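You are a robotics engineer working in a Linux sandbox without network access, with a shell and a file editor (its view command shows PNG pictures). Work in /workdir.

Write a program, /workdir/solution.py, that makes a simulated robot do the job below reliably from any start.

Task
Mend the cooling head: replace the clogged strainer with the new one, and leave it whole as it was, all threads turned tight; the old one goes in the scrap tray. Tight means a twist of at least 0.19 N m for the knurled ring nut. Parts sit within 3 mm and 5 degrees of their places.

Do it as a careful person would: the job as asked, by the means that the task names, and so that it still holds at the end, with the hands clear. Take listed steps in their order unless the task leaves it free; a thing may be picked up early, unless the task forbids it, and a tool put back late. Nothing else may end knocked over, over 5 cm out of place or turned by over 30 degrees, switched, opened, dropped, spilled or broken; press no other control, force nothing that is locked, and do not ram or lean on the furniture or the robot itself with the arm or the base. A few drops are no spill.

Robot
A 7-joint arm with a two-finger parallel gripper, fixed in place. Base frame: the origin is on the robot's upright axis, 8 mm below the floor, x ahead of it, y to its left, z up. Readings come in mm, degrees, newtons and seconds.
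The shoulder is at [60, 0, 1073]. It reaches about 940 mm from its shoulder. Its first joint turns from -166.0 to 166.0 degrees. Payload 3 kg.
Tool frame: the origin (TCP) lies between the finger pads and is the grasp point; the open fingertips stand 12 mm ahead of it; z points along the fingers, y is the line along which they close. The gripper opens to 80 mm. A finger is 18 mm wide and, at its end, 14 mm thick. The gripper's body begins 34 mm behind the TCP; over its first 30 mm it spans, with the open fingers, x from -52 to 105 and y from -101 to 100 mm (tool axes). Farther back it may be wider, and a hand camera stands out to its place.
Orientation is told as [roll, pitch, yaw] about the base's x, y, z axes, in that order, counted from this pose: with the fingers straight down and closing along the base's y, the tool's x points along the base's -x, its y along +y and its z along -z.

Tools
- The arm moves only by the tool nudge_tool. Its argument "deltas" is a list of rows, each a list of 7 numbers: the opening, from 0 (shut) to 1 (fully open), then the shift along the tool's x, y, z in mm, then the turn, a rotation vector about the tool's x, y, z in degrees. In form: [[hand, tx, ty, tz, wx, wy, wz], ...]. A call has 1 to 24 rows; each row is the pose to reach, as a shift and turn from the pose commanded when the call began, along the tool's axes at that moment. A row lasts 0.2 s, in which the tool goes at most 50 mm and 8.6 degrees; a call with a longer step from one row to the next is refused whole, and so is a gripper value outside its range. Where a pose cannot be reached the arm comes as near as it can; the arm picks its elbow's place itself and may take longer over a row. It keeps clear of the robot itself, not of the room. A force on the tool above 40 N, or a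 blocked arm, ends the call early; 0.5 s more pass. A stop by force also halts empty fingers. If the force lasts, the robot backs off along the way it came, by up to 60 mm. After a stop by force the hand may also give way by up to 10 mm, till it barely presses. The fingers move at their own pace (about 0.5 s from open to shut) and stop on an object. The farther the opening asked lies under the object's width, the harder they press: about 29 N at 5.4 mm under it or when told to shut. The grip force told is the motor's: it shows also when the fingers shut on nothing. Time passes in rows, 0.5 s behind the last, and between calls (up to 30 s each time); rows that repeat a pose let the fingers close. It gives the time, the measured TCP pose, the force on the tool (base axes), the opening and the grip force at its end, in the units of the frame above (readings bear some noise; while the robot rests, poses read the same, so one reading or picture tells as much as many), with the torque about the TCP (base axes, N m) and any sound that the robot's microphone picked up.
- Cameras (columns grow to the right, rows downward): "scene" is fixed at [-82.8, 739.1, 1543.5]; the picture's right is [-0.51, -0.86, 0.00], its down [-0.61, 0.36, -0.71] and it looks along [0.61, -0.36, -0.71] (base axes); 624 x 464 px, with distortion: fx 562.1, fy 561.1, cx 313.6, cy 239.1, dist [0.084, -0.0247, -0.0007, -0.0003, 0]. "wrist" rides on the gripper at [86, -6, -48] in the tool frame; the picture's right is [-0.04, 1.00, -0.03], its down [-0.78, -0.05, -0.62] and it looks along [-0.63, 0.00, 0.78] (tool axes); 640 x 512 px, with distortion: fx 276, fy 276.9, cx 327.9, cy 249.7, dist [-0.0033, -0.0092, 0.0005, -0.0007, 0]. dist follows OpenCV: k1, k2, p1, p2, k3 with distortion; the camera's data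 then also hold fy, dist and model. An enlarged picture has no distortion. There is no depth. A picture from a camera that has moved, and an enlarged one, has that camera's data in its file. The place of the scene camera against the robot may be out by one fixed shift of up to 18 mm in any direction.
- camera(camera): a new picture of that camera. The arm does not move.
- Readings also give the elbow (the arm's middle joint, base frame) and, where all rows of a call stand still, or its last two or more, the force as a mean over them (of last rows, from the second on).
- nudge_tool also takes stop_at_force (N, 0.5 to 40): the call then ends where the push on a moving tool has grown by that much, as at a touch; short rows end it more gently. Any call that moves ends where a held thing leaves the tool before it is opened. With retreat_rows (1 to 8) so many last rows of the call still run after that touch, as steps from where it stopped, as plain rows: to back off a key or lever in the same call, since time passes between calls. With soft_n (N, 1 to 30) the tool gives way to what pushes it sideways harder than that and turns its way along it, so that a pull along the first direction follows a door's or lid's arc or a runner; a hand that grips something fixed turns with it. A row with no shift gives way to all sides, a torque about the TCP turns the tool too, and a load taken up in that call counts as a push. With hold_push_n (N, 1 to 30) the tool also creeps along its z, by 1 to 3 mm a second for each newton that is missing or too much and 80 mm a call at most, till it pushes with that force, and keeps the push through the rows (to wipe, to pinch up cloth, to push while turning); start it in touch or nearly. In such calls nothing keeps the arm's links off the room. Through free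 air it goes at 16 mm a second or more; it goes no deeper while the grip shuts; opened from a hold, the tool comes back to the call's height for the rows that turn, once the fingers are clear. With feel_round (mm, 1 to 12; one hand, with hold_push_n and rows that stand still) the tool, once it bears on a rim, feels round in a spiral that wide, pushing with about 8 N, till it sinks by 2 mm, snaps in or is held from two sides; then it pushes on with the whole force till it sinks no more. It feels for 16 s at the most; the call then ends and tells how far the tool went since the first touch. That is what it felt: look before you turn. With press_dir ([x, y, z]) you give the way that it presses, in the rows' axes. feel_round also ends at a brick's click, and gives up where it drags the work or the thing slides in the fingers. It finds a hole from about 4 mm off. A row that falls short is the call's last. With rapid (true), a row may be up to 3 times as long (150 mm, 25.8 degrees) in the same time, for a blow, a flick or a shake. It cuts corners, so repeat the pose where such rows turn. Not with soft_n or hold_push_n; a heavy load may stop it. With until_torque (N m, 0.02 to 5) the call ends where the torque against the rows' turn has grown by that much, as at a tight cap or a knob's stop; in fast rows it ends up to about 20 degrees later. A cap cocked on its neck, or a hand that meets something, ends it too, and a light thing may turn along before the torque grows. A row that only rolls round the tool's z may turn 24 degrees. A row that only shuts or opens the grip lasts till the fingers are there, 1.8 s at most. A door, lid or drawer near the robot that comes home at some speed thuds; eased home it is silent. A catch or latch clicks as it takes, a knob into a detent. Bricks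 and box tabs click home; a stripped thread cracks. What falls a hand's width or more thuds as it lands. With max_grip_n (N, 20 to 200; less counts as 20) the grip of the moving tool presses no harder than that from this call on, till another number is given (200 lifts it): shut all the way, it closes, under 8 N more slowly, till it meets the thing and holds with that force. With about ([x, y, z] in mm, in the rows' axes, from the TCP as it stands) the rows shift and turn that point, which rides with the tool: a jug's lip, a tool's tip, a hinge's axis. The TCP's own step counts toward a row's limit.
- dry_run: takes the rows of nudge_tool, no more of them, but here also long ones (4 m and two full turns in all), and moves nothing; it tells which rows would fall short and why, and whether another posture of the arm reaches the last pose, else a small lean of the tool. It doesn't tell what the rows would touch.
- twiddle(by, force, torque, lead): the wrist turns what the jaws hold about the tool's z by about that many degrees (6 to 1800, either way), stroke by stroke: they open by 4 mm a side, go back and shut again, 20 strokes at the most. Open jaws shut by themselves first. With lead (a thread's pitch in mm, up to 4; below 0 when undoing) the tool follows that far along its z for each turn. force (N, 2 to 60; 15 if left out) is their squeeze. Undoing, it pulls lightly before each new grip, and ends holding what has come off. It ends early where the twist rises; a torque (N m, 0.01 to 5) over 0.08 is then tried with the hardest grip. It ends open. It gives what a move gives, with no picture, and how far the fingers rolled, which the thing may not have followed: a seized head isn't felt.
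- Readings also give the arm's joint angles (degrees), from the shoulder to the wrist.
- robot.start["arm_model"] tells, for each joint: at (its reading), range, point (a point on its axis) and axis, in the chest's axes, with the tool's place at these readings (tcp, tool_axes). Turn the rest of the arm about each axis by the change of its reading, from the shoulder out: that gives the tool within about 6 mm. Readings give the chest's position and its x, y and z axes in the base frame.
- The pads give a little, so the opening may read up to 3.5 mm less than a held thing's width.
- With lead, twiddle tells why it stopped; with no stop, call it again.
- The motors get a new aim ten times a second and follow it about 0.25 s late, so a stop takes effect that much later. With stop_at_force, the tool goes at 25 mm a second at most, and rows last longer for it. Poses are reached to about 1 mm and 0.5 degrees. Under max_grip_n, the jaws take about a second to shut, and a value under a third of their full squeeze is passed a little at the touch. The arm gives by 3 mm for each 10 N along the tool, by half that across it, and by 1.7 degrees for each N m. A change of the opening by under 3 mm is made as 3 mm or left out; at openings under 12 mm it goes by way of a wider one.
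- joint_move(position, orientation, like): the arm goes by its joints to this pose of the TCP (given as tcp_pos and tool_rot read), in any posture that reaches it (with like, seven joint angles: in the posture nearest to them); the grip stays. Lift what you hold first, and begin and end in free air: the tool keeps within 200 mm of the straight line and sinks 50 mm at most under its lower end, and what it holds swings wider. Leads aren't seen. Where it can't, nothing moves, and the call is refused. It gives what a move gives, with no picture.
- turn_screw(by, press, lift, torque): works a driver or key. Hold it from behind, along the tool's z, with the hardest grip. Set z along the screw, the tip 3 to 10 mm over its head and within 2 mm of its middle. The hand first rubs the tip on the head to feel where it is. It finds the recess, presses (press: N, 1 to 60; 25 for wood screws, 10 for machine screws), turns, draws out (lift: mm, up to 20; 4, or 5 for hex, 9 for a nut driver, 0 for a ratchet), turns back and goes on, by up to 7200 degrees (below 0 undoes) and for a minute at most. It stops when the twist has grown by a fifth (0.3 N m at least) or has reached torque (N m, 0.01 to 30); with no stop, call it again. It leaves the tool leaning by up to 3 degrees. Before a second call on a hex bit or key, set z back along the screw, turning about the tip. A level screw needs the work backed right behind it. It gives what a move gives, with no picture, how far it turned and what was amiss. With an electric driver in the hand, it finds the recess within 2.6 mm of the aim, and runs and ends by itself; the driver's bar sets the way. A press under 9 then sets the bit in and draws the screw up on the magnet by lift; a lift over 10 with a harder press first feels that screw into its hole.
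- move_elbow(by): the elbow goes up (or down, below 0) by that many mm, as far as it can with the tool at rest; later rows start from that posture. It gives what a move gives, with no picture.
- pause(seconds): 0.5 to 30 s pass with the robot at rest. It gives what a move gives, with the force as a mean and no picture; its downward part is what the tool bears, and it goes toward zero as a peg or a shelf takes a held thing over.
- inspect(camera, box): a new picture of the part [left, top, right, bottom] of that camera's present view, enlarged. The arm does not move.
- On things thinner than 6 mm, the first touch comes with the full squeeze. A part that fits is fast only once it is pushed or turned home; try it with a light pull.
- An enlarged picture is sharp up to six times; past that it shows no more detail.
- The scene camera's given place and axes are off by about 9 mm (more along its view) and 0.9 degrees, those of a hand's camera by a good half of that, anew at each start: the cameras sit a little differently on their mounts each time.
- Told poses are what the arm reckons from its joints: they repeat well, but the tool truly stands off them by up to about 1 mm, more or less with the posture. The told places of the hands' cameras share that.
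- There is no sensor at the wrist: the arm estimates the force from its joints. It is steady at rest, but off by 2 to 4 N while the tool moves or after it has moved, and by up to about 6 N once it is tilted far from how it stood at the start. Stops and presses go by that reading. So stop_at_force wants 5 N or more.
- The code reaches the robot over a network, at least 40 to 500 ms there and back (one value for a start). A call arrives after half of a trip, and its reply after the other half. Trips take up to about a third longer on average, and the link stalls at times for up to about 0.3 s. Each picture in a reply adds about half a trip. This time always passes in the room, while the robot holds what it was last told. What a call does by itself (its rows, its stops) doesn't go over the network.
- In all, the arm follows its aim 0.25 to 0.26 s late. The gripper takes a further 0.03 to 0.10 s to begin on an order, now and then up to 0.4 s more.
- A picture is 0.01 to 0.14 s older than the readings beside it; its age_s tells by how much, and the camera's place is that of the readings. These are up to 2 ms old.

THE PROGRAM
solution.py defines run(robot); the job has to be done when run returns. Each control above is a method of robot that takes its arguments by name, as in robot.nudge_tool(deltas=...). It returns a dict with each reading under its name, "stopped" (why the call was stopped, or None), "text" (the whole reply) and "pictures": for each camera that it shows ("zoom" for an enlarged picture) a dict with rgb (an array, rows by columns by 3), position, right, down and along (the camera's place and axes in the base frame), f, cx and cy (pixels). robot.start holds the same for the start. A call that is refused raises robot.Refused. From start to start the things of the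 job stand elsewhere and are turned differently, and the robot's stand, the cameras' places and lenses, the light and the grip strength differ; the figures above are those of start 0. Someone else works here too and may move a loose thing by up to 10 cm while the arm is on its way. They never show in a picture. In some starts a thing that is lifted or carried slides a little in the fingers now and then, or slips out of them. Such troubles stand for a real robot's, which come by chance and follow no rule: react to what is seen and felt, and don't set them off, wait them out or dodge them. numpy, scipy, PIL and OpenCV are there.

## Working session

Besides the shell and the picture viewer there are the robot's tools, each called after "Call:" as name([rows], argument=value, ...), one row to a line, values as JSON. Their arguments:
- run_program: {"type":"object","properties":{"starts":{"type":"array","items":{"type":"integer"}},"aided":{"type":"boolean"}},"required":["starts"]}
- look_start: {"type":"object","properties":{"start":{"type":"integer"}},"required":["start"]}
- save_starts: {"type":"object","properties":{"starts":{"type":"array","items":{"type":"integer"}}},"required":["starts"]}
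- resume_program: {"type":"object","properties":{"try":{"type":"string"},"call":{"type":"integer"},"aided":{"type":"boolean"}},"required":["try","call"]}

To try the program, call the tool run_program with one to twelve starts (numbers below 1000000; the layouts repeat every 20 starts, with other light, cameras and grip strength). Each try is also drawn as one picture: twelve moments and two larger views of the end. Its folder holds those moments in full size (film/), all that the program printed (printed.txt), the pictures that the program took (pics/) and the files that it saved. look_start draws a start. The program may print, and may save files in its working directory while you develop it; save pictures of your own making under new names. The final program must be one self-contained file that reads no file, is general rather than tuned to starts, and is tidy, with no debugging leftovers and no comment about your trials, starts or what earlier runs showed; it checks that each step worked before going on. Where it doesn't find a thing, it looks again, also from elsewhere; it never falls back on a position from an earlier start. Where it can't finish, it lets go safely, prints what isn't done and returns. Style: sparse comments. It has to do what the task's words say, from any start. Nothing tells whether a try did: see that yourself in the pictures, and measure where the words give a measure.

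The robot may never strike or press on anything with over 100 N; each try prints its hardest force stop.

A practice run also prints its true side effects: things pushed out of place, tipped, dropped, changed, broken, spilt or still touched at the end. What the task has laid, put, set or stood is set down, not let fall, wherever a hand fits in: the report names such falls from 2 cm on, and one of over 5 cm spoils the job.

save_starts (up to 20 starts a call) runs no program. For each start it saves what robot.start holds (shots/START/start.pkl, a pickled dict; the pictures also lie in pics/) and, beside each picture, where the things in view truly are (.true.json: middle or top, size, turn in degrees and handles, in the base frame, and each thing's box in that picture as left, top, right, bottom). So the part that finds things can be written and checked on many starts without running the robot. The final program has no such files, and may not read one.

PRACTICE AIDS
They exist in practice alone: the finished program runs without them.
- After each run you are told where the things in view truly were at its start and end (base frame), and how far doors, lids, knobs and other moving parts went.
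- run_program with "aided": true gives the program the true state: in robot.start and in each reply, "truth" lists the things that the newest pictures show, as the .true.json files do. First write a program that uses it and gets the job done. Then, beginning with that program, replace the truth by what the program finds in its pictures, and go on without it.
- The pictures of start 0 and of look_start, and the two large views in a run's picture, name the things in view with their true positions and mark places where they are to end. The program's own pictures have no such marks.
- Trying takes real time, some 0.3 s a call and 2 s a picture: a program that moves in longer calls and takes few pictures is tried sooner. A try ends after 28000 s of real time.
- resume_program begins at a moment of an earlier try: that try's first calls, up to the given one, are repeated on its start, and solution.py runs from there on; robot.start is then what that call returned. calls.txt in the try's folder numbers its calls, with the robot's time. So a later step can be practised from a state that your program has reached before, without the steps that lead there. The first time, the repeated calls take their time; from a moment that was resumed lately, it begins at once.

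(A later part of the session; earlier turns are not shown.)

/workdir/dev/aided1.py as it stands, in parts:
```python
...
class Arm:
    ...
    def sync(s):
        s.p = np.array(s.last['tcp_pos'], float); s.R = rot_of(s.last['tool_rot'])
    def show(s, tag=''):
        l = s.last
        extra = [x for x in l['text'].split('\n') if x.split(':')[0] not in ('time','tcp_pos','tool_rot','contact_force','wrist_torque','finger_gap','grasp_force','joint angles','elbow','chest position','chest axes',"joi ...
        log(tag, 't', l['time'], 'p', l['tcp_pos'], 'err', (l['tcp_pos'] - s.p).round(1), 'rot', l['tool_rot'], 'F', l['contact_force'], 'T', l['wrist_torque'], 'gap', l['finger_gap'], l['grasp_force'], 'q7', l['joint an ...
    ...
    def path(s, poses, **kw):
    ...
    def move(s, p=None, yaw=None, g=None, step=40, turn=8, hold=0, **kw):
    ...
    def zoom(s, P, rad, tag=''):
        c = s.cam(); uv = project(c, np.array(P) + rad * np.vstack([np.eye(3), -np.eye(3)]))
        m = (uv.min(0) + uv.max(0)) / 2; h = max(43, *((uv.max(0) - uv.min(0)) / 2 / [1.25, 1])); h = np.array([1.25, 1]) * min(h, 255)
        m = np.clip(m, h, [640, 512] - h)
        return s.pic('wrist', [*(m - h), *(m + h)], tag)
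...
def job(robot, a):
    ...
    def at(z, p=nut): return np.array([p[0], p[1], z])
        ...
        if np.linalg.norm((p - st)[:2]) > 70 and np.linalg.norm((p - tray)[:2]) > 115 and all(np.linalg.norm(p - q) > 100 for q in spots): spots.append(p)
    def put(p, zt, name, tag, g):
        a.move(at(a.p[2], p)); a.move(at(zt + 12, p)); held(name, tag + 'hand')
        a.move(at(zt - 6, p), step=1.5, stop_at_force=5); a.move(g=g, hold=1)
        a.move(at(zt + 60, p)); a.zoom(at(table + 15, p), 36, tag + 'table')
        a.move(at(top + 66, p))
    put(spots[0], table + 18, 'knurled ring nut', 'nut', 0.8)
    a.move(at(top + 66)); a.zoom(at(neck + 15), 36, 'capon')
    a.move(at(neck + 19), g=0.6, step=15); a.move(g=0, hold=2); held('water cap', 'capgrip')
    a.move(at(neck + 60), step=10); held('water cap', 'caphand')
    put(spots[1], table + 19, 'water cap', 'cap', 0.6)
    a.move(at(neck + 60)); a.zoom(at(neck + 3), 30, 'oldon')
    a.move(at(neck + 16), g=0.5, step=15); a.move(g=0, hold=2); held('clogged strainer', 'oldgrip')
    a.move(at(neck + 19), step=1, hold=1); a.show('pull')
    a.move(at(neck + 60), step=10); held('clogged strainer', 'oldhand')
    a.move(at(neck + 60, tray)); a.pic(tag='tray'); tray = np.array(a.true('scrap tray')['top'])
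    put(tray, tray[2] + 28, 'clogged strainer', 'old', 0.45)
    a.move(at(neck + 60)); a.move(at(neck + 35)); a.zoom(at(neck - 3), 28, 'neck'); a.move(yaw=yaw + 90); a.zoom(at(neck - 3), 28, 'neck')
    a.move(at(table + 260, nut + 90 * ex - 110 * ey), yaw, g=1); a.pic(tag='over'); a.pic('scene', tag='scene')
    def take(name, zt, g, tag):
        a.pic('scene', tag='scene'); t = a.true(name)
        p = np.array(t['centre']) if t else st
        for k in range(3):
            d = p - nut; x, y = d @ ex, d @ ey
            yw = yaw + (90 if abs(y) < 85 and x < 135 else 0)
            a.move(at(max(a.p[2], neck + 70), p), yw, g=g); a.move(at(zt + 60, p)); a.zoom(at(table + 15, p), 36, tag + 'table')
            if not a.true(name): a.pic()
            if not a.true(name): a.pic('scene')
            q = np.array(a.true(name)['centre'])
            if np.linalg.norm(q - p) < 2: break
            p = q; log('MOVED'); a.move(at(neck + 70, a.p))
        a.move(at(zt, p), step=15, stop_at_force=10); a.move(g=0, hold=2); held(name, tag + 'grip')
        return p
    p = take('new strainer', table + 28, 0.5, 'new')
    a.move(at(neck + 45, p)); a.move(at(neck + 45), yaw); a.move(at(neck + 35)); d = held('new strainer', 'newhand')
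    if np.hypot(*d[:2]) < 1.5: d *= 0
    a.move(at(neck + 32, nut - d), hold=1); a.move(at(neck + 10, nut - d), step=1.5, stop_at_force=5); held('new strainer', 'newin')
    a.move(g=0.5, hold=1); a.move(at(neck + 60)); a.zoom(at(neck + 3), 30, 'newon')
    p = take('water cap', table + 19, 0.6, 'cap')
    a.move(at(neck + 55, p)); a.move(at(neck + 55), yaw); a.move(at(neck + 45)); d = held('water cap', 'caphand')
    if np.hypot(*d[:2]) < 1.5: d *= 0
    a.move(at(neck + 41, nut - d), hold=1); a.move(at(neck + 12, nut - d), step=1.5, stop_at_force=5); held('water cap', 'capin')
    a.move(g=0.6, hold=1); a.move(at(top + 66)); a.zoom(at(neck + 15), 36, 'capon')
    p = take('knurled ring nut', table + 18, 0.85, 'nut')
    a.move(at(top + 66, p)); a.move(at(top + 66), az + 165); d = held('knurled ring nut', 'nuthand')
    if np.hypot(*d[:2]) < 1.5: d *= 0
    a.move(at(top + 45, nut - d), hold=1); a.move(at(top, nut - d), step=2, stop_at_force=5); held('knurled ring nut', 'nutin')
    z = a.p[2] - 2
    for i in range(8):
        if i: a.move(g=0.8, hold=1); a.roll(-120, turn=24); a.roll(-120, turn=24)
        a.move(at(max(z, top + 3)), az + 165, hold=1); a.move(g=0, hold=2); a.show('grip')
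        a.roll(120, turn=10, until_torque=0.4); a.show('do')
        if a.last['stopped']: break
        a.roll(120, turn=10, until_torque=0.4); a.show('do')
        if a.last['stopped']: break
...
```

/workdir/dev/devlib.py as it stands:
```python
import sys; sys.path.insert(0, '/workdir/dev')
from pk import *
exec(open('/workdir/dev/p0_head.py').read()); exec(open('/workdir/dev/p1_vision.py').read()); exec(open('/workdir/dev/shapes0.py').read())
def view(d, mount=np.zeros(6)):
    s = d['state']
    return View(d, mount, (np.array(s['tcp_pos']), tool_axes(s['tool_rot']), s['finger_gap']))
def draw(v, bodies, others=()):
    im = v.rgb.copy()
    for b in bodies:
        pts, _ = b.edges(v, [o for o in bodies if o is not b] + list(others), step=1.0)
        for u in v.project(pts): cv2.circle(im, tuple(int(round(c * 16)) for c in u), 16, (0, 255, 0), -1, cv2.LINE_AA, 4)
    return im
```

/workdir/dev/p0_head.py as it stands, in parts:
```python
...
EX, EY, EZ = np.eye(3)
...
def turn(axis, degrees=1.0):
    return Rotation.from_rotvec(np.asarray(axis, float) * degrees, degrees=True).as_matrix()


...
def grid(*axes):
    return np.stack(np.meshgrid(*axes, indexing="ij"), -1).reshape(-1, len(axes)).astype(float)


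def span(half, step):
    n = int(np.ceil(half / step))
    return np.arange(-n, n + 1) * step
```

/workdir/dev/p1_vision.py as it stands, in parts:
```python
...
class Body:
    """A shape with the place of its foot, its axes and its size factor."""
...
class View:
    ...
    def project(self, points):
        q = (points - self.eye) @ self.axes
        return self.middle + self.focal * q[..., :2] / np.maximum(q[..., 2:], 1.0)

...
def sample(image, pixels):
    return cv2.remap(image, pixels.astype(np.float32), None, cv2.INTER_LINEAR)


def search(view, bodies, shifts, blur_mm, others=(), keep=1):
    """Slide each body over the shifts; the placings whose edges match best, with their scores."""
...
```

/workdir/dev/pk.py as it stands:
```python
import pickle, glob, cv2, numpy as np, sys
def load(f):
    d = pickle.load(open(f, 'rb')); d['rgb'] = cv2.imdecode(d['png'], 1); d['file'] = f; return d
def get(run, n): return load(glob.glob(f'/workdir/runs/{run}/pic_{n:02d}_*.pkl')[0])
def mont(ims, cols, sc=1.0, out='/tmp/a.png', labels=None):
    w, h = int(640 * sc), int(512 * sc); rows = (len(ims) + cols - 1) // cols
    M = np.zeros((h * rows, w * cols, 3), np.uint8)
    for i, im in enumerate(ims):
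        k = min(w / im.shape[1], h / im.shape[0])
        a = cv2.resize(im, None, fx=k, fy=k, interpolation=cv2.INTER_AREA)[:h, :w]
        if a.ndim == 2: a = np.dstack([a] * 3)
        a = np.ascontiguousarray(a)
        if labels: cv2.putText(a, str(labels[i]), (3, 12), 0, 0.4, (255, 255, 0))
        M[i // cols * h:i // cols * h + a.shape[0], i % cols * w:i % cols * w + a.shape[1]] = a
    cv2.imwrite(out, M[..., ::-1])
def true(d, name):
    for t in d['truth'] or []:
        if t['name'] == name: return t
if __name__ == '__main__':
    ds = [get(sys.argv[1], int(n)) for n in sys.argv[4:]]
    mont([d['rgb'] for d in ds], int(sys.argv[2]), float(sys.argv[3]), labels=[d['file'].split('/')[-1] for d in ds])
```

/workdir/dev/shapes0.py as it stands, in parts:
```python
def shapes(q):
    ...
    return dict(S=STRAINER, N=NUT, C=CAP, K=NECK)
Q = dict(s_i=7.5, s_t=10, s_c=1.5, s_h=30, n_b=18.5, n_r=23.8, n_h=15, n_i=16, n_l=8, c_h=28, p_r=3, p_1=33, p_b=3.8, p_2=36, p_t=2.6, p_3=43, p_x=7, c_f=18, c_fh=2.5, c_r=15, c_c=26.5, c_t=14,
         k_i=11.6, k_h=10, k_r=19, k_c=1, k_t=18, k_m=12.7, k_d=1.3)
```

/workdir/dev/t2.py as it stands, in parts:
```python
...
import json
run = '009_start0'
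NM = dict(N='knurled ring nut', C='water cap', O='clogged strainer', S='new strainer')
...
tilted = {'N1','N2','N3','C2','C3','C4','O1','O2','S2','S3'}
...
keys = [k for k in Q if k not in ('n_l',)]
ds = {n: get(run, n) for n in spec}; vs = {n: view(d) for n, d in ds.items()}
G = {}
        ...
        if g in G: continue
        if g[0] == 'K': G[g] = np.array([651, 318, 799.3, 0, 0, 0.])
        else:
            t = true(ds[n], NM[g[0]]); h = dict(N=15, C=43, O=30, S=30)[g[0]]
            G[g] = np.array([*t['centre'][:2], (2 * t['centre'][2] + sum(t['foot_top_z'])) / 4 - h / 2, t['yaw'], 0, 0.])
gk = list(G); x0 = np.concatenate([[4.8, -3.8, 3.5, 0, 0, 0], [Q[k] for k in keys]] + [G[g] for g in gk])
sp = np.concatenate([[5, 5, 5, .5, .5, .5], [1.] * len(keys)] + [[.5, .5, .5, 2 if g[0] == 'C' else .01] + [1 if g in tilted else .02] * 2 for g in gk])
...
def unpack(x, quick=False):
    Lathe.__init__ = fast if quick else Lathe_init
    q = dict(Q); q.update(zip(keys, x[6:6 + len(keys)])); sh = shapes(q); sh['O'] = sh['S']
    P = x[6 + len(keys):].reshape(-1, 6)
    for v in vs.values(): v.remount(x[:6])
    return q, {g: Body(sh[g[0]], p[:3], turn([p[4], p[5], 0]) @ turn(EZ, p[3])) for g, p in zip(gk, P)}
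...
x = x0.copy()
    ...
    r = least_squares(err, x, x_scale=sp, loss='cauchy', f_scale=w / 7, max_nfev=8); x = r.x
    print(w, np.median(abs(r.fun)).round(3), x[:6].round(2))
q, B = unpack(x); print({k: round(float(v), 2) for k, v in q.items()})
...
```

View /tmp/a.png

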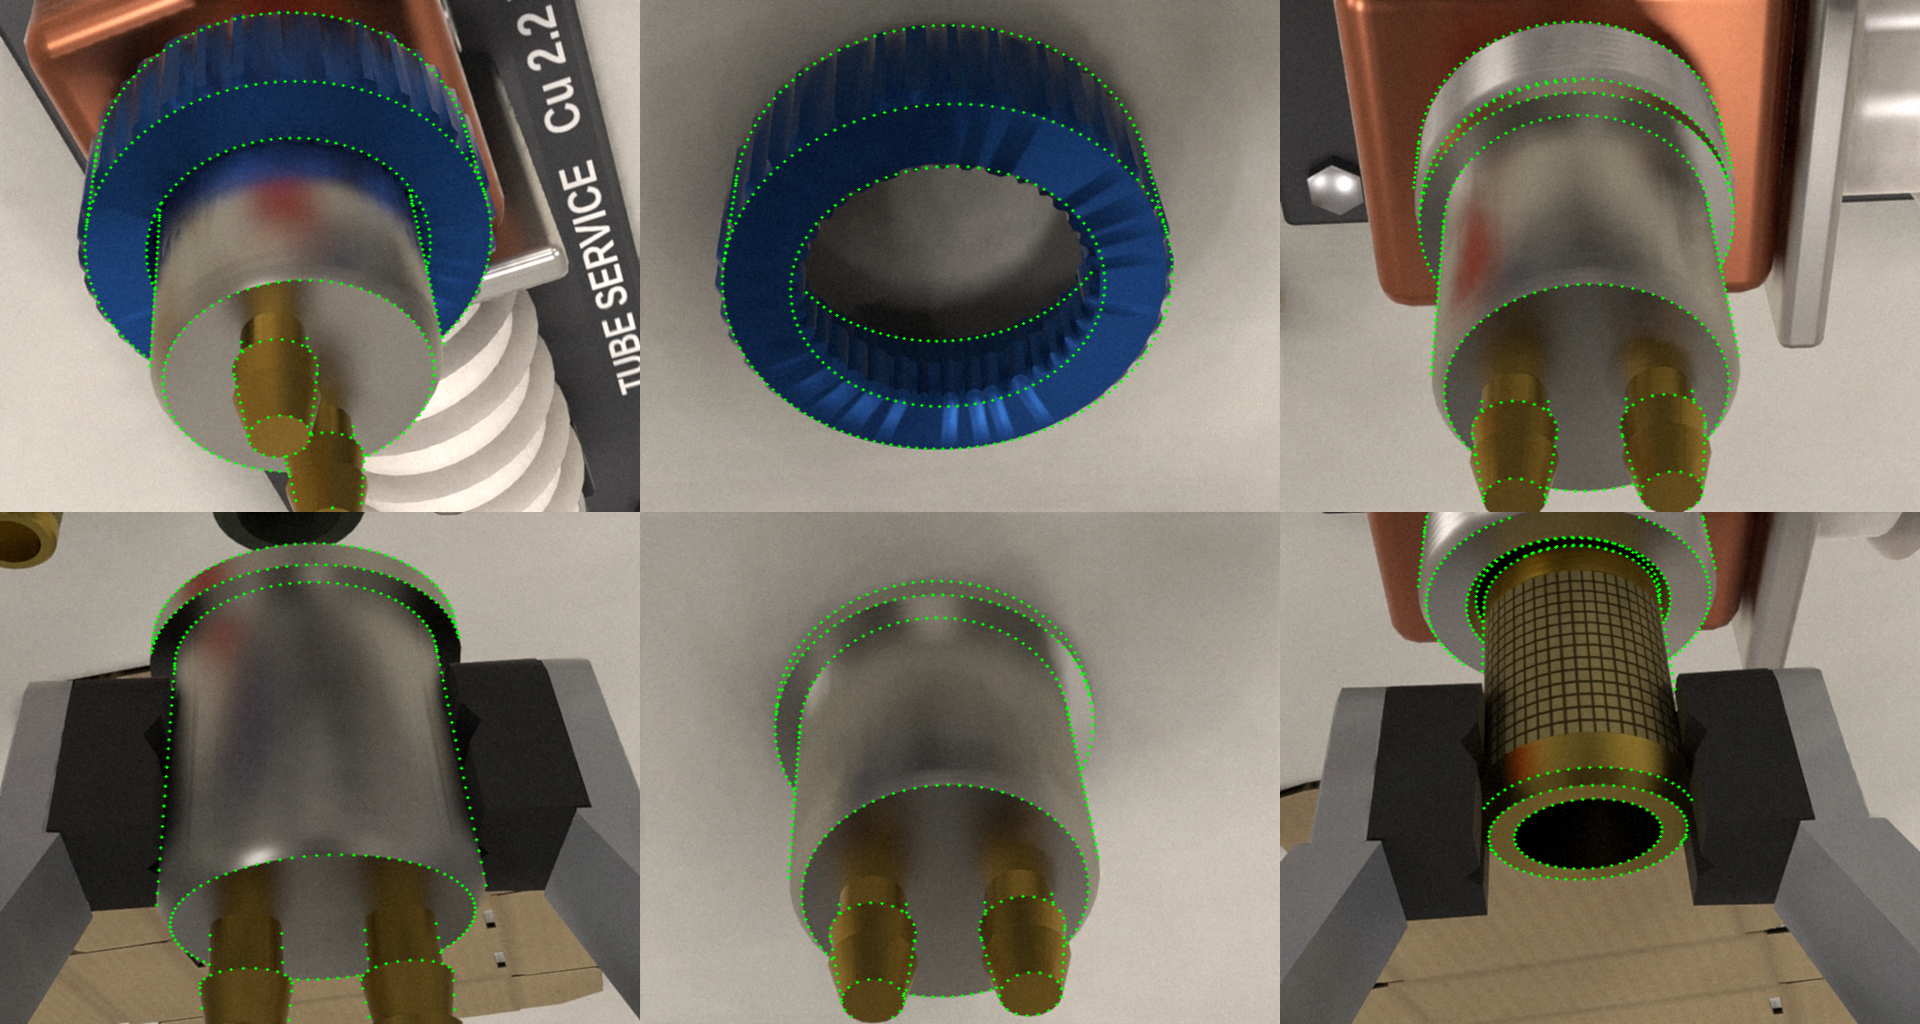

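```bash
cd /workdir && python3 - <<'EOF'
s = open('dev/aided1.py').read()
s = s.replace("""a.zoom(at(table + 15, p), 36, tag + 'table')
        a.move(at(top + 66, p))""", """a.zoom(at(table + 15, p), 36, tag + 'table')
        around(at(table + 18, p), table + 100, tag + 'around')
        a.move(at(top + 66, p))""")
s = s.replace("""    def put(p, zt,""", """    def around(P, z, tag):
        a.move(at(z, a.p))
        for dy in (160, 80, -80, 0):
            a.move(at(z, P), az + dy); a.zoom(P, 36, tag)
        a.move(yaw=yaw)
    def put(p, zt,""")
s = s.replace("a.zoom(at(neck + 3), 30, 'oldon')", "around(at(neck + 3), neck + 40, 'oldon')").replace("a.zoom(at(neck + 3), 30, 'newon')", "around(at(neck + 3), neck + 40, 'newon')")
s = s.replace("a.move(at(neck + 10, nut - d), step=1.5, stop_at_force=5)", "seat(neck + 16, d)").replace("a.move(at(neck + 12, nut - d), step=1.5, stop_at_force=5)", "seat(neck + 19, d)").replace("a.move(at(top, nut - d), step=2, stop_at_force=5)", "seat(top + 6, d)")
s = s.replace("""    def take(name""", """    def seat(z, d):
        for k in range(4):
            a.move(at(z - 6, a.p), step=1.5, stop_at_force=12); a.show('seat')
            if a.last['tcp_pos'][2] < z + 2.5: break
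            a.last = robot.nudge_tool(deltas=[[0] * 7] * 2, hold_push_n=10, feel_round=3); a.sync(); a.show('feel')
    def take(name""")
open('solution.py', 'w').write(s); open('dev/aided2.py', 'w').write(s)
EOF
```

```text
(no output)
```

Call:
run_program(starts=[12,3,9], aided=true)

```text
start 12: the program ran to its end; ended at 376 s after 247 calls; force stops 0; side effects: none; picture: runs/010_start12/film.png
truly, at the start (base frame, mm): new strainer middle [620.0, -363.0, 736.0], turned 93.0 degrees; water cap middle [617.0, -216.0, 819.0], turned -99.0 degrees; knurled ring nut middle [617.0, -216.0, 799.0], turned -99.0 degrees; scrap tray top [502.0, -412.0, 724.0], turned -19.0 degrees
truly, at the end (base frame, mm): water cap middle [617.0, -216.0, 819.0], turned -99.0 degrees; knurled ring nut middle [617.0, -216.0, 799.0], turned 77.0 degrees; clogged strainer middle [503.0, -412.0, 739.0], turned -99.0 degrees; scrap tray top [503.0, -412.0, 724.0], turned -19.0 degrees; brown mailer tuck flap middle [738.0, -259.0, 721.0], turned to -0.0 degrees (shut 90.0, open 0.0); brown mailer lid middle [816.0, -268.0, 721.0], turned to -0.0 degrees (shut 90.0, open 0.0); brown mailer right lid wing middle [827.0, -174.0, 721.0], turned to 0.0 degrees (shut 90.0, open 0.0); scrap tray middle [503.0, -412.0, 733.0], turned -19.0 degrees; brown mailer left lid wing middle [805.0, -361.0, 721.0], turned to 0.0 degrees (shut 90.0, open 0.0); brown mailer back wall middle [899.0, -277.0, 721.0], turned to -0.0 degrees (shut 90.0, open 0.0); brown mailer right back ear middle [912.0, -174.0, 721.0], turned to 0.0 degrees (shut 90.0, open 0.0); brown mailer left back ear middle [888.0, -380.0, 721.0], turned to 0.0 degrees (shut 90.0, open 0.0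); leaflet middle [854.0, 103.0, 852.0], turned -100.0 degrees; brown mailer middle [983.0, -287.0, 721.0], turned 84.0 degrees; brown mailer right outer wall middle [996.0, -173.0, 721.0], turned to -0.0 degrees (shut 90.0, open 0.0); brown mailer right wall top middle [1000.0, -140.0, 721.0], turned to 0.0 degrees (shut 90.0, open 0.0)
truly, parts that move: brown mailer tuck flap turns from 90 (shut) to 0 (open) degrees: -0 at the start, -0 to -0 on the way, -0 at the end; brown mailer left lid wing turns from 90 (shut) to 0 (open) degrees: 0 at the start, 0 to 0 on the way, 0 at the end; brown mailer lid turns from 90 (shut) to 0 (open) degrees: -0 at the start, -0 to -0 on the way, -0 at the end; brown mailer right lid wing turns from 90 (shut) to 0 (open) degrees: 0 at the start, 0 to 0 on the way, 0 at the end; brown mailer back wall turns from 90 (shut) to 0 (open) degrees: -0 at the start, -0 to -0 on the way, -0 at the end; brown mailer right back ear turns from 90 (shut) to 0 (open) degrees: 0 at the start, 0 to 0 on the way, 0 at the end; brown mailer left back ear turns from 90 (shut) to 0 (open) degrees: 0 at the start, 0 to 0 on the way, 0 at the end; brown mailer right outer wall turns from 90 (shut) to 0 (open) degrees: -0 at the start, -0 to -0 on the way, -0 at the end

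start 3: the program ran to its end; ended at 414 s after 248 calls; force stops 0; side effects: none; picture: runs/010_start3/film.png
truly, at the start (base frame, mm): new strainer middle [840.0, -66.0, 743.0], turned 79.0 degrees; water cap middle [767.0, 9.0, 823.0], turned -82.0 degrees; knurled ring nut middle [767.0, 9.0, 803.0], turned -82.0 degrees; scrap tray top [757.0, -214.0, 731.0], turned 88.0 degrees
truly, at the end (base frame, mm): water cap middle [766.0, 9.0, 823.0], turned -83.0 degrees; knurled ring nut middle [767.0, 9.0, 803.0], turned -50.0 degrees; clogged strainer middle [757.0, -214.0, 747.0], turned -83.0 degrees; scrap tray top [757.0, -214.0, 731.0], turned 88.0 degrees; brown mailer tuck flap middle [926.0, 41.0, 729.0], turned to -0.0 degrees (shut 90.0, open 0.0); scrap tray middle [757.0, -214.0, 741.0], turned 88.0 degrees; brown mailer lid middle [1002.0, 63.0, 729.0], turned to -0.0 degrees (shut 90.0, open 0.0); brown mailer right lid wing middle [975.0, 154.0, 729.0], turned to 0.0 degrees (shut 90.0, open 0.0); brown mailer left lid wing middle [1028.0, -28.0, 729.0], turned to 0.0 degrees (shut 90.0, open 0.0); brown mailer back wall middle [1081.0, 86.0, 729.0], turned to -0.0 degrees (shut 90.0, open 0.0); brown mailer right back ear middle [1054.0, 186.0, 729.0], turned to 0.0 degrees (shut 90.0, open 0.0); brown mailer left back ear middle [1112.0, -13.0, 729.0], turned to 0.0 degrees (shut 90.0, open 0.0); leaflet middle [873.0, 379.0, 860.0], turned -75.0 degrees; leaflet middle [988.0, -343.0, 860.0], turned 98.0 degrees; brown mailer middle [1162.0, 110.0, 729.0], turned 106.0 degrees; brown mailer right outer wall middle [1131.0, 219.0, 729.0], turned to -0.0 degrees (shut 90.0, open 0.0)
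truly, parts that move: brown mailer tuck flap turns from 90 (shut) to 0 (open) degrees: -0 at the start, -0 to -0 on the way, -0 at the end; brown mailer lid turns from 90 (shut) to 0 (open) degrees: -0 at the start, -0 to -0 on the way, -0 at the end; brown mailer right lid wing turns from 90 (shut) to 0 (open) degrees: 0 at the start, 0 to 0 on the way, 0 at the end; brown mailer left lid wing turns from 90 (shut) to 0 (open) degrees: 0 at the start, 0 to 0 on the way, 0 at the end; brown mailer back wall turns from 90 (shut) to 0 (open) degrees: -0 at the start, -0 to -0 on the way, -0 at the end; brown mailer right back ear turns from 90 (shut) to 0 (open) degrees: 0 at the start, 0 to 0 on the way, 0 at the end; brown mailer left back ear turns from 90 (shut) to 0 (open) degrees: 0 at the start, 0 to 0 on the way, 0 at the end; brown mailer right outer wall turns from 90 (shut) to 0 (open) degrees: -0 at the start, -0 to -0 on the way, -0 at the end

start 9: the program ran to its end; ended at 374 s after 267 calls; force stops 0; side effects: none; picture: runs/010_start9/film.png
truly, at the start (base frame, mm): new strainer middle [494.0, 301.0, 734.0], turned 153.0 degrees; water cap middle [475.0, 434.0, 816.0], turned -32.0 degrees; knurled ring nut middle [475.0, 434.0, 796.0], turned -32.0 degrees; scrap tray top [626.0, 292.0, 722.0], turned 149.0 degrees; leaflet middle [248.0, 740.0, 851.0], turned -24.0 degrees
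truly, at the end (base frame, mm): water cap middle [474.0, 434.0, 816.0], turned -35.0 degrees; knurled ring nut middle [475.0, 434.0, 796.0], turned 123.0 degrees; clogged strainer middle [626.0, 291.0, 738.0], turned -33.0 degrees; scrap tray top [626.0, 292.0, 722.0], turned 149.0 degrees; brown mailer tuck flap middle [567.0, 560.0, 720.0], turned to -0.0 degrees (shut 90.0, open 0.0); scrap tray middle [626.0, 292.0, 732.0], turned 149.0 degrees; brown mailer lid middle [601.0, 631.0, 720.0], turned to -0.0 degrees (shut 90.0, open 0.0); brown mailer right lid wing middle [515.0, 671.0, 720.0], turned to 0.0 degrees (shut 90.0, open 0.0); brown mailer left lid wing middle [686.0, 591.0, 720.0], turned to 0.0 degrees (shut 90.0, open 0.0); brown mailer back wall middle [636.0, 706.0, 720.0], turned to -0.0 degrees (shut 90.0, open 0.0); brown mailer right back ear middle [543.0, 752.0, 720.0], turned to 0.0 degrees (shut 90.0, open 0.0); brown mailer left back ear middle [730.0, 664.0, 720.0], turned to 0.0 degrees (shut 90.0, open 0.0); leaflet middle [248.0, 740.0, 851.0], turned -24.0 degrees; leaflet middle [885.0, 378.0, 851.0], turned 148.0 degrees; brown mailer middle [672.0, 783.0, 720.0], turned 155.0 degrees; brown mailer right outer wall middle [569.0, 831.0, 720.0], turned to -0.0 degrees (shut 90.0, open 0.0)
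truly, parts that move: brown mailer tuck flap turns from 90 (shut) to 0 (open) degrees: -0 at the start, -0 to -0 on the way, -0 at the end; brown mailer lid turns from 90 (shut) to 0 (open) degrees: -0 at the start, -0 to -0 on the way, -0 at the end; brown mailer right lid wing turns from 90 (shut) to 0 (open) degrees: 0 at the start, 0 to 0 on the way, 0 at the end; brown mailer left lid wing turns from 90 (shut) to 0 (open) degrees: 0 at the start, 0 to 0 on the way, 0 at the end; brown mailer back wall turns from 90 (shut) to 0 (open) degrees: -0 at the start, -0 to -0 on the way, -0 at the end; brown mailer right back ear turns from 90 (shut) to 0 (open) degrees: 0 at the start, 0 to 0 on the way, 0 at the end; brown mailer left back ear turns from 90 (shut) to 0 (open) degrees: 0 at the start, 0 to 0 on the way, 0 at the end; brown mailer right outer wall turns from 90 (shut) to 0 (open) degrees: -0 at the start, -0 to -0 on the way, -0 at the end
```

```bash
cd /workdir; for s in 12 3 9; do echo == $s; dev/lg runs/010_start$s 600 | grep "^\(seat\|feel\|pull\|pause\|MOVED\)\|^do.*stop" | sed 's/ q7.*stopped in/ /; s/rot \[[^]]*\]//; s/the force on the tool changed.*//; s/q7.*//' | cut -c1-200; done; for s in 12 3 9; do grep "nuthand\|caphand\|oldhand\|newhand" runs/010_start$s/log.txt | python3 -c "
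import sys,re
L=sys.stdin.read().split('\n'); o=[]
for a,b in zip(L[::2],L[1::2]):
    tag=b.split()[0]; p=eval(re.search(r' p (\[.*?\])',b)[1]); k=dict(nut='knurl',cap='water',old='clogg',new='new s')[tag[:3]]
    t=[x for x in eval(a[a.index('['):]) if x[0]==k][0]
    o.append((tag[:3],[round(t[1][i]-p[i]) for i in range(3)],t[3]))
print(o)
"; done
```

```text
== 12
pull t 67.8 p [617.2,-216.3,813.1] err [ 0.2 -0.3 -3.6]  F [3,-2.1,-10] T [-0.17,0,-0.05] gap 50.8 34.0 
pull t 82.2 p [617.1,-215.9,817.2] err [ 0.1  0.1 -0.1]  F [-0.5,-2.5,-2.4] T [0.27,-0.14,-0.04] gap 51.1 33.6 
pull t 177.1 p [616.8,-215.4,815.1] err [-0.2  0.6  0.1]  F [0.9,-1.6,-2.3] T [0.17,0.16,-0.24] gap 22.9 34.4 
seat t 237.7 p [617.4,-216,811.5] err [0.4 0.  5.5]  F [-3.8,0.7,8.9] T [0.26,-0.2,0.05] gap 22.3 34.0 
seat t 277.6 p [617.2,-215.4,815.3] err [0. 0. 0.]  F [-0.3,-1.1,0] T [0.1,0.04,-0.08] gap 32.2 33.7  row 19: 
seat t 304.7 p [616.7,-216.2,814] err [0. 0. 0.]  F [-0.1,-1,-0.3] T [0.13,-0.03,0.01] gap 50.8 34.3  row 6: 
do t 369.5 p [617.1,-216,809.4] err [0. 0. 0.]  F [1.5,-0.3,-0.7] T [-0.01,0.2,-0.4] gap 50.8 33.2  row 7: the torque grew by the amount asked; the commanded pose is now the measured one']
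pause t 370.7 p [617.1,-216,809.4] err [0. 0. 0.]  F [0.9,-1.2,-0.8] T [-0.02,0.2,-0.42] gap 50.5 33.6 
pause t 371.9 p [617.1,-216,809.4] err [0. 0. 0.]  F [1,-1.4,-0.7] T [-0.03,0.2,-0.42] gap 50.5 33.4 
pause t 373.0 p [617.1,-216,809.4] err [0. 0. 0.]  F [0.9,-1.4,-0.7] T [-0.02,0.2,-0.4] gap 50.5 33.7 
== 3
pull t 73.1 p [767.1,8.7,816.5] err [ 0.1 -0.3 -4.2]  F [1.9,-0.9,-7.4] T [0.27,-0.06,0.17] gap 47.2 36.4 
pull t 88.8 p [766.9,9,821.2] err [-0.1  0.  -0.1]  F [-0.2,-1.1,-1.1] T [0.1,0,-0.03] gap 47.2 36.2 
pull t 191.3 p [766.8,9.1,819.5] err [-0.2  0.1 -0.5]  F [-0.7,-1,0] T [0.21,-0.07,0.1] gap 21.6 36.3 
seat t 259.9 p [767.5,9,816.5] err [0.5 0.  5.5]  F [0.5,-1.8,9.7] T [0.29,0.21,0.24] gap 21.3 35.8 
seat t 303.3 p [767.3,9.6,820.5] err [0. 0. 0.]  F [-1.4,-0.8,1.6] T [0.19,-0.27,0] gap 30.8 36.5  row 19: 
seat t 333.6 p [766.9,8.8,818.5] err [0. 0. 0.]  F [0,-1.1,2.9] T [0.18,0.07,0.22] gap 47.2 36.4  row 6: 
do t 407.2 p [767.3,8.6,813] err [0. 0. 0.]  F [-0.6,-0.3,1.3] T [0.26,0.03,-0.2] gap 47.2 36.2  row 10: the torque grew by the amount asked; the commanded pose is now the measured one']
pause t 408.6 p [767.3,8.6,813] err [0. 0. 0.]  F [-1.7,-0.1,1.4] T [0.21,-0.01,-0.22] gap 47.2 35.9 
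pause t 409.9 p [767.3,8.6,813] err [0. 0. 0.]  F [-1.8,-0.3,1.5] T [0.2,-0.02,-0.2] gap 47.2 36.1 
pause t 411.3 p [767.3,8.6,813] err [0. 0. 0.]  F [-1.8,-0.5,1.5] T [0.21,-0.02,-0.21] gap 47.2 36.3 
== 9
pull t 59.4 p [474.7,434.3,809.3] err [-0.3  0.3 -3.4]  F [0.9,0.2,-8.4] T [0.05,-0.06,0.13] gap 49.8 29.1 
pull t 72.7 p [474.5,434.1,810] err [-0.5  0.1 -3.3]  F [3.2,2.4,-5.9] T [0.12,0.11,0.12] gap 49.8 29.0 
pull t 85.8 p [474.4,434.2,814.2] err [-0.6  0.2  0.2]  F [1.9,-0.6,-2.1] T [0.2,0.11,-0.03] gap 49.8 29.3 
pull t 169.2 p [474.9,433.7,813] err [-0.1 -0.3  0. ]  F [0.6,-0.6,1.1] T [0.19,0.03,0.01] gap 22.2 29.6 
seat t 221.5 p [475,434.5,809] err [0.  0.5 5. ]  F [-1.2,-2.5,11.3] T [-0.01,-0.08,0.1] gap 22.2 29.0 
seat t 256.9 p [475.3,434.2,812.3] err [0. 0. 0.]  F [0.6,-0.5,1.1] T [-0.03,0.11,0.21] gap 31.5 28.7  row 19: 
seat t 280.2 p [474.7,434.2,811.6] err [0. 0. 0.]  F [0.4,-1.5,2.3] T [0.12,-0.12,0.27] gap 49.5 28.5  row 6: 
feel t 291.9 p [477.3,435.8,810.7] err [0. 0. 0.]  F [2.1,-0.6,0.8] T [0.05,0.11,0.17] gap 48.6 25.3  row 2: it sank and bears again,or is held from two sides; the commanded pose is now the measured o
seat t 293.6 p [477.3,435.8,810.7] err [0. 0. 0.]  F [2.2,-0.1,1.3] T [0.04,0.17,0.17] gap 48.6 25.9  row 5: 
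do t 369.0 p [474.8,433.9,805.3] err [0. 0. 0.]  F [-0.4,0.3,1.1] T [0.03,0.09,-0.14] gap 48.6 28.8  row 8: the torque grew by the amount asked; the commanded pose is now the measured one']
pause t 370.0 p [474.8,433.9,805.3] err [0. 0. 0.]  F [-0.3,0.6,1.1] T [-0.01,0.07,-0.16] gap 48.6 29.3 
pause t 371.1 p [474.8,433.9,805.3] err [0. 0. 0.]  F [-0.3,0.8,0.8] T [-0.02,0.08,-0.17] gap 48.6 28.9 
pause t 372.1 p [474.8,433.9,805.3] err [0. 0. 0.]  F [-0.3,0.6,1] T [0,0.08,-0.14] gap 48.6 29.0 
[('nut', [0, 0, -10], 0), ('nut', [0, 1, -11], 0), ('cap', [0, 0, 4], 0), ('cap', [0, 2, 4], 0), ('old', [0, 0, -13], 0), ('old', [0, 1, -13], 0), ('new', [-1, 0, -13], 0), ('cap', [0, 0, 3], 0), ('nut', [0, 0, -10], 1)]
[('nut', [0, 0, -10], 0), ('nut', [-1, 0, -10], 0), ('cap', [1, -1, 2], 0), ('cap', [0, 1, 2], 0), ('old', [0, 0, -14], 0), ('old', [0, 0, -14], 0), ('new', [0, 0, -13], 0), ('cap', [0, 0, 2], 0), ('nut', [-1, 0, -11], 0)]
[('nut', [-1, -1, -9], 0), ('nut', [0, 0, -9], 0), ('cap', [1, 0, 3], 0), ('cap', [0, 0, 3], 0), ('old', [0, 0, -13], 0), ('old', [0, -1, -14], 0), ('new', [1, 0, -13], 0), ('cap', [1, 0, 3], 0), ('nut', [-1, -1, -10], 0)]
```

```bash
cd /workdir/dev && python3 - <<'EOF'
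s = open('t2.py').read()
a = s.index("run = '009"); b = s.index("ds = {n:")
s = s[:a] + '''run = sys.argv[1]
NM = dict(N='knurled ring nut', C='water cap', O='clogged strainer', S='new strainer')
spec = {}; tilted = set()
for f in sorted(glob.glob(f'/workdir/runs/{run}/pic_*.pkl')):
    _, n, tag = f.split('/')[-1][:-4].split('_'); n = int(n)
    m = dict(cal=['N0','C0'], overz=['N0','C0'], nutaround=['N4'], caparound=['C5'], oldon=['O0','K0'], newon=['S0','K0'], neck=['K0'], oldaround=['O5']).get(tag)
    if tag.endswith('hand'): m = [dict(nut='N', cap='C', old='O', new='S')[tag[:3]] + 'h%d' % n]; tilted.add(m[0])
    if m: spec[n] = m
Q.update(json.load(open('q.json'))); Q.update(s_r=10.9, p_1=34.3, n_r=23.4); SC = float(sys.argv[2])
for k in Q: Q[k] *= SC / 0.99
keys = [k for k in Q if k not in ('n_l', 'p_1', 'c_c', 'k_c')]
''' + s[b:]
s = s.replace("np.array([651, 318, 799.3, 0, 0, 0.])", "np.array([*G['C0'][:3], 0, 0, 0.])").replace("h = dict(N=15, C=43, O=30, S=30)[g[0]]", "h = SC * dict(N=15, C=43, O=30, S=30)[g[0]]")
s = s.replace("gk = list(G); x0 = np.concatenate([[4.8, -3.8, 3.5, 0, 0, 0]", """b = Body(shapes(Q)['C'], G['C0'][:3], turn(EZ, G['C0'][3])); v = vs[8]
b1 = search(v, [b], grid(span(9, 1), span(9, 1), span(10, 2)) @ v.axes.T, 0.6)[0][1]; m0 = (b.p - b1.p) @ v.axes
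gk = list(G); x0 = np.concatenate([[*m0, 0, 0, 0]""")
a = s.index("    print(w, np.median")
s = s[:a] + '''q, B = unpack(x); k = q['c_h'] + q['p_3'] + 2 * q['c_r']; k /= 30 + 43 + 30.3
print(run, np.median(abs(r.fun)).round(3), 'mount', x[:6].round(2), 'scale', round(k, 4)); print(' '.join(f'{n}={v / k:.2f}' for n, v in q.items()))
print({g: ((B[g].p - B['K0'].p) / k).round(2).tolist() for g in gk if g in ('N0', 'C0', 'O0', 'S0')}, [((B[g].p - B['K0'].p)[2] / k).round(2) for g in ('N4', 'C5', 'O5')], B['K0'].p.round(1))
print({gs[0]: ((B[gs[0]].centre - vs[n].hand[0]) @ vs[n].hand[1]).round(2).tolist() for n, gs in spec.items() if gs[0] in tilted})
'''
open('t3.py', 'w').write(s)
s = open('shapes0.py').read().replace("(11, g", "(g('s_r'), g").replace("dict(s_i=7.5", "dict(s_r=11, s_i=7.5"); open('shapes0.py', 'w').write(s)
EOF
export OMP_NUM_THREADS=1 OPENBLAS_NUM_THREADS=1; python3 t3.py 010_start12 1.07 > /tmp/o1 & python3 t3.py 010_start3 1.015 > /tmp/o2; wait; python3 t3.py 010_start9 1.04; cat /tmp/o1 /tmp/o2; python3 - <<'EOF'
from pk import *
fs = [f for r in ('009_start0','010_start12','010_start3') for f in sorted(glob.glob(f'/workdir/runs/{r}/pic_*_over.pkl'))]
mont([load(f)['rgb'] for f in fs[0::2] + fs[1::2]], 3, 1)
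EOF
```

```text
010_start9 0.041 mount [5.59 0.84 1.13 0.04 0.09 0.11] scale 1.046
s_r=10.87 s_i=7.30 s_t=9.83 s_c=1.18 s_h=29.82 n_b=19.67 n_r=23.36 n_h=15.11 n_i=16.37 n_l=8.03 c_h=30.01 p_r=3.19 p_1=34.45 p_b=3.98 p_2=34.55 p_t=2.77 p_3=43.05 p_x=6.99 c_f=17.86 c_fh=2.94 c_r=15.12 c_c=29.13 c_t=13.80 k_i=11.47 k_h=11.89 k_r=18.62 k_c=1.00 k_t=17.53 k_m=12.48 k_d=1.22
{'N0': [0.17, 0.08, -5.96], 'C0': [0.12, 0.07, -0.44], 'O0': [-0.01, 0.06, -12.05], 'S0': [0.88, -0.15, -11.6]} [np.float64(-71.96), np.float64(-71.68), np.float64(-67.5)] [474.2 434.5 793.5]
{'Nh12': [0.03, 0.01, 9.24], 'Nh14': [0.04, 0.17, 9.45], 'Ch22': [-0.44, -0.15, -3.32], 'Ch23': [-0.18, 0.03, -3.09], 'Oh34': [-0.03, 0.07, 13.02], 'Oh36': [0.54, -0.11, 13.39], 'Sh49': [0.1, 0.1, 12.43], 'Ch58': [-1.14, -0.14, -3.27], 'Nh64': [-1.06, 0.15, 10.04]}
010_start12 0.056 mount [ 2.88  5.42 -8.86  0.26 -0.38 -0.03] scale 1.0744
s_r=10.88 s_i=7.30 s_t=9.83 s_c=1.18 s_h=30.13 n_b=19.47 n_r=23.29 n_h=14.73 n_i=16.32 n_l=8.05 c_h=30.08 p_r=3.19 p_1=34.51 p_b=4.01 p_2=34.64 p_t=2.75 p_3=43.09 p_x=6.97 c_f=17.82 c_fh=3.07 c_r=15.06 c_c=29.18 c_t=13.74 k_i=11.42 k_h=11.73 k_r=18.60 k_c=1.01 k_t=17.52 k_m=12.50 k_d=1.46
{'N0': [-0.04, 0.18, -5.59], 'C0': [-0.04, 0.13, -0.59], 'O0': [0.04, -0.11, -12.58], 'S0': [-0.02, 0.24, -12.75]} [np.float64(-71.82), np.float64(-72.13), np.float64(-68.37)] [ 617.1 -216.3  796.5]
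{'Nh12': [-0.54, 0.16, 10.22], 'Nh14': [-0.15, 0.25, 10.42], 'Ch22': [0.08, 0.05, -4.25], 'Ch23': [0.29, 0.78, -4.18], 'Oh34': [0.14, 0.12, 12.71], 'Oh36': [0.47, 0.33, 13.08], 'Sh49': [0.63, -0.03, 12.65], 'Ch58': [-0.7, 0.02, -3.59], 'Nh64': [0.44, 0.05, 10.27]}
010_start3 0.045 mount [ 0.21  3.01 -4.44 -0.04 -0.47  0.75] scale 1.021
s_r=10.94 s_i=7.37 s_t=9.85 s_c=1.16 s_h=30.16 n_b=19.68 n_r=23.35 n_h=15.03 n_i=16.39 n_l=8.03 c_h=30.00 p_r=3.22 p_1=34.44 p_b=4.03 p_2=34.58 p_t=2.77 p_3=43.08 p_x=7.00 c_f=17.91 c_fh=2.87 c_r=15.11 c_c=29.13 c_t=13.78 k_i=11.54 k_h=11.59 k_r=18.64 k_c=1.00 k_t=17.53 k_m=12.63 k_d=1.17
{'N0': [0.09, 0.01, -5.77], 'C0': [0.04, 0.04, -0.37], 'O0': [-0.05, 0.06, -12.68], 'S0': [-0.09, 0.03, -12.47]} [np.float64(-72.12), np.float64(-72.13), np.float64(-68.51)] [767.1   9.  801.1]
{'Nh12': [0.34, -0.38, 9.86], 'Nh14': [0.25, 0.39, 10.07], 'Ch22': [-1.22, 0.04, -2.42], 'Ch23': [-0.77, 0.63, -2.67], 'Oh34': [-0.21, 0.18, 13.0], 'Oh36': [-0.0, 0.26, 13.42], 'Sh49': [-0.02, -0.08, 12.65], 'Ch58': [-0.91, 0.23, -1.67], 'Nh64': [-0.88, 0.01, 10.36]}
```

View /tmp/a.png

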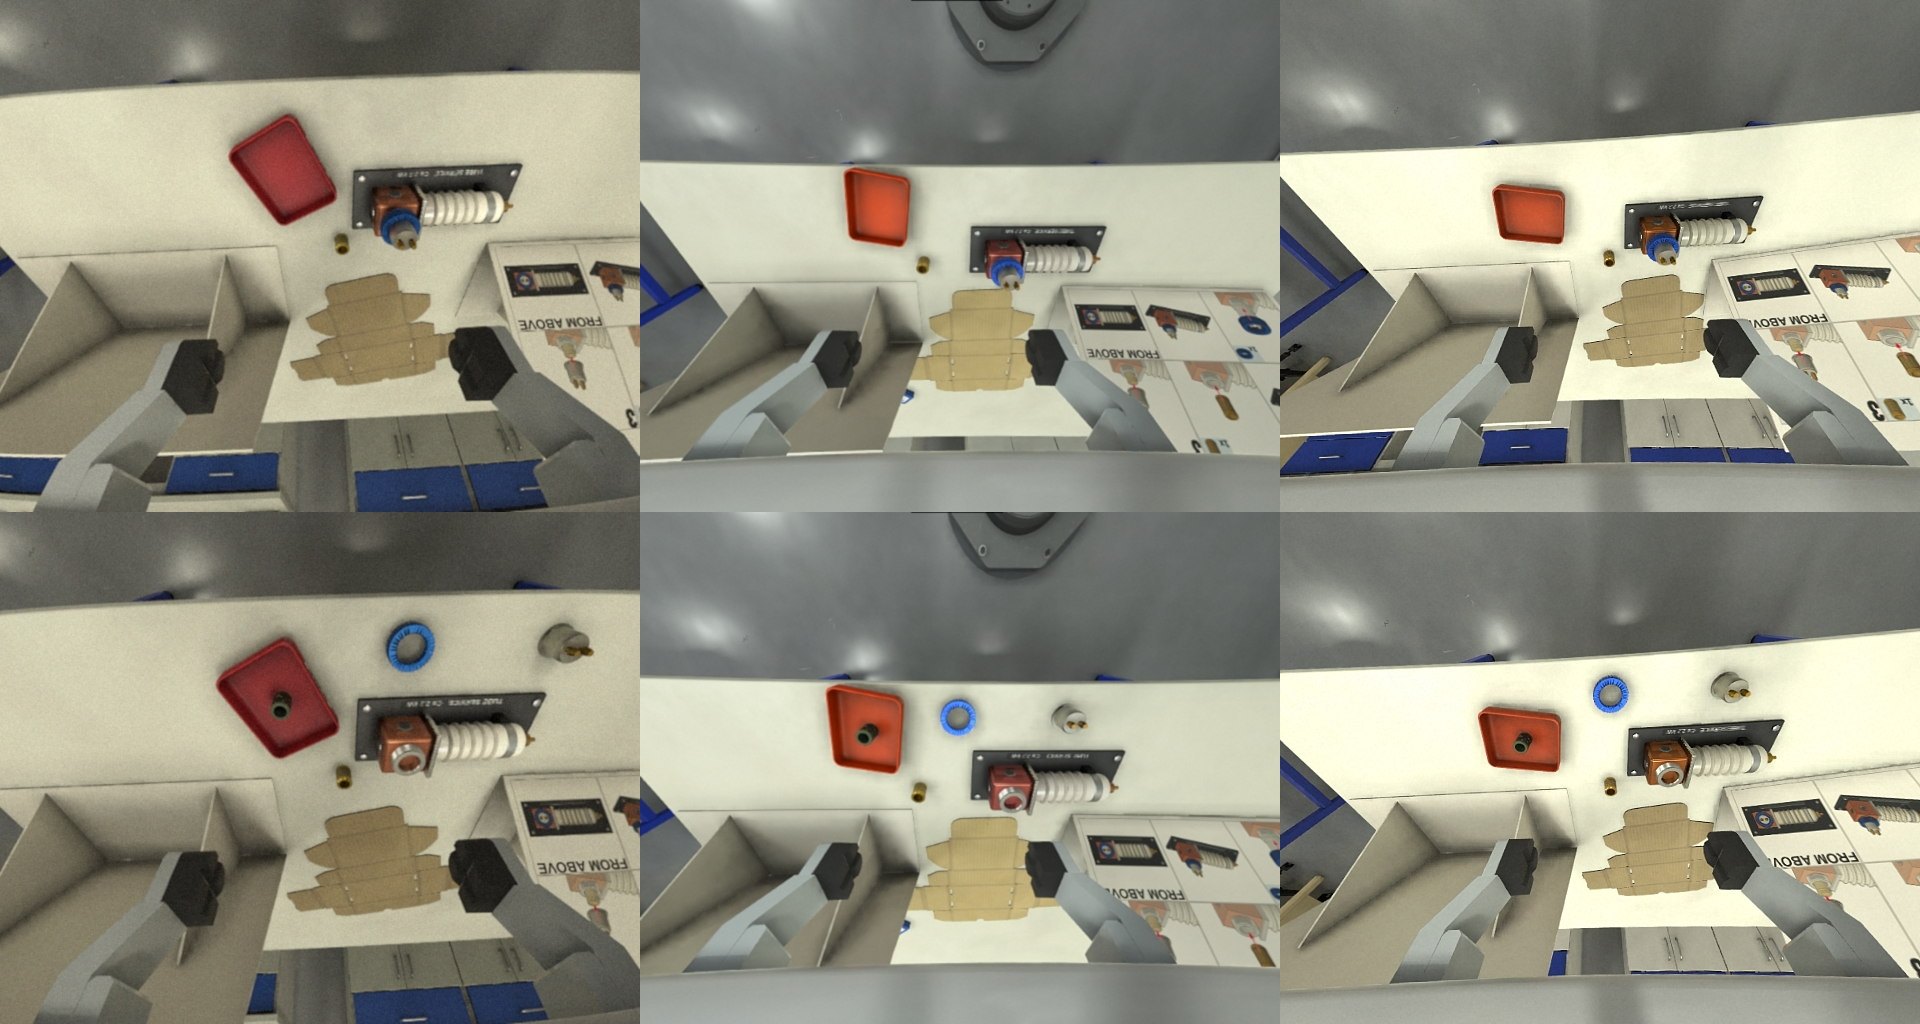

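```bash
cd /workdir/dev && cat > t4.py <<'EOF'
from devlib import *
ims = []
for run, mount, K, s, yaw in (('009_start0', [4.16,-3.92,5.32,-0.24,0.51,-0.16], [650.5,318.06,799.35], 0.99, -57), ('010_start9', [5.59,0.84,1.13,0.04,0.09,0.11], [474.2,434.5,793.5], 1.046, -32)):
    d = get(run, 2); v = view(d, np.array(mount)); R = turn(EZ, yaw); o = np.array(K) - 72 * s * EZ
    g = np.stack(np.meshgrid(np.arange(-300, 500, 1 / 1.2), np.arange(340, -300, -1 / 1.2), [0]), -1)[:, :, 0]
    im = sample(v.rgb, v.project(o + g @ R.T))
    for x in range(-300, 500, 50): cv2.line(im, (int((x + 300) * 1.2), 0), (int((x + 300) * 1.2), 800), (0, 200, 0) if x else (255, 0, 0)); cv2.putText(im, str(x), (int((x + 300) * 1.2), 760), 0, .4, (255, 255, 0))
    for y in range(-300, 340, 50): cv2.line(im, (0, int((340 - y) * 1.2)), (960, int((340 - y) * 1.2)), (0, 200, 0) if y else (255, 0, 0)); cv2.putText(im, str(y), (0, int((340 - y) * 1.2)), 0, .4, (255, 0, 255))
    ims.append(im)
def box(im, v, lo, hi):
    c = grid(*zip(lo, hi)); u = v.project(o + s * c @ R.T).round().astype(int)
    for i in range(8):
        for j in range(i):
            if (c[i] != c[j]).sum() == 1: cv2.line(im, tuple(map(int, u[i])), tuple(map(int, u[j])), (0, 255, 0))
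for n in (5, 10):
    v = view(get(run, n), np.array(mount)); im = v.rgb.copy()
    for lo, hi in (((-165, -45, 0), (50, 45, 6)), ((-25, -25, 6), (25, 25, 60)), ((-33, -32, 6), (-28, 32, 66)), ((-160, -25, 8), (-33, 25, 58))): box(im, v, lo, hi)
    ims.append(im)
mont(ims, 2, 1.4)
EOF
python3 t4.py; cd ..; for r in 009_start0 010_start3 010_start9 010_start12; do python3 - $r <<'EOF'
import sys,glob; sys.path.insert(0,'dev')
from pk import *
seen={}
for f in sorted(glob.glob(f'runs/{sys.argv[1]}/pic_*.pkl')):
    d=pickle.load(open(f,'rb'))
    for t in d['truth']:
        if t['name']=='knurled ring nut': seen.setdefault('n',t)
        if t['name']=='leaflet': seen[str(t['centre'])]=t
n=seen.pop('n'); y=np.radians(n['yaw']); M=np.array([[np.cos(y),np.sin(y)],[-np.sin(y),np.cos(y)]])
print([((M@(np.array(t['centre'])-n['centre'])[:2]).round(),t['yaw']-n['yaw']) for t in seen.values()])
EOF
done
```

```text
[(array([-382.,  183.]), 0.0), (array([380., 170.]), 180.0)]
[(array([-352.,  156.]), 7.0), (array([379., 170.]), 180.0)]
[(array([-355.,  139.]), 8.0), (array([377., 170.]), 180.0)]
[(array([-352.,  184.]), -1.0), (array([373., 174.]), 180.0)]
```

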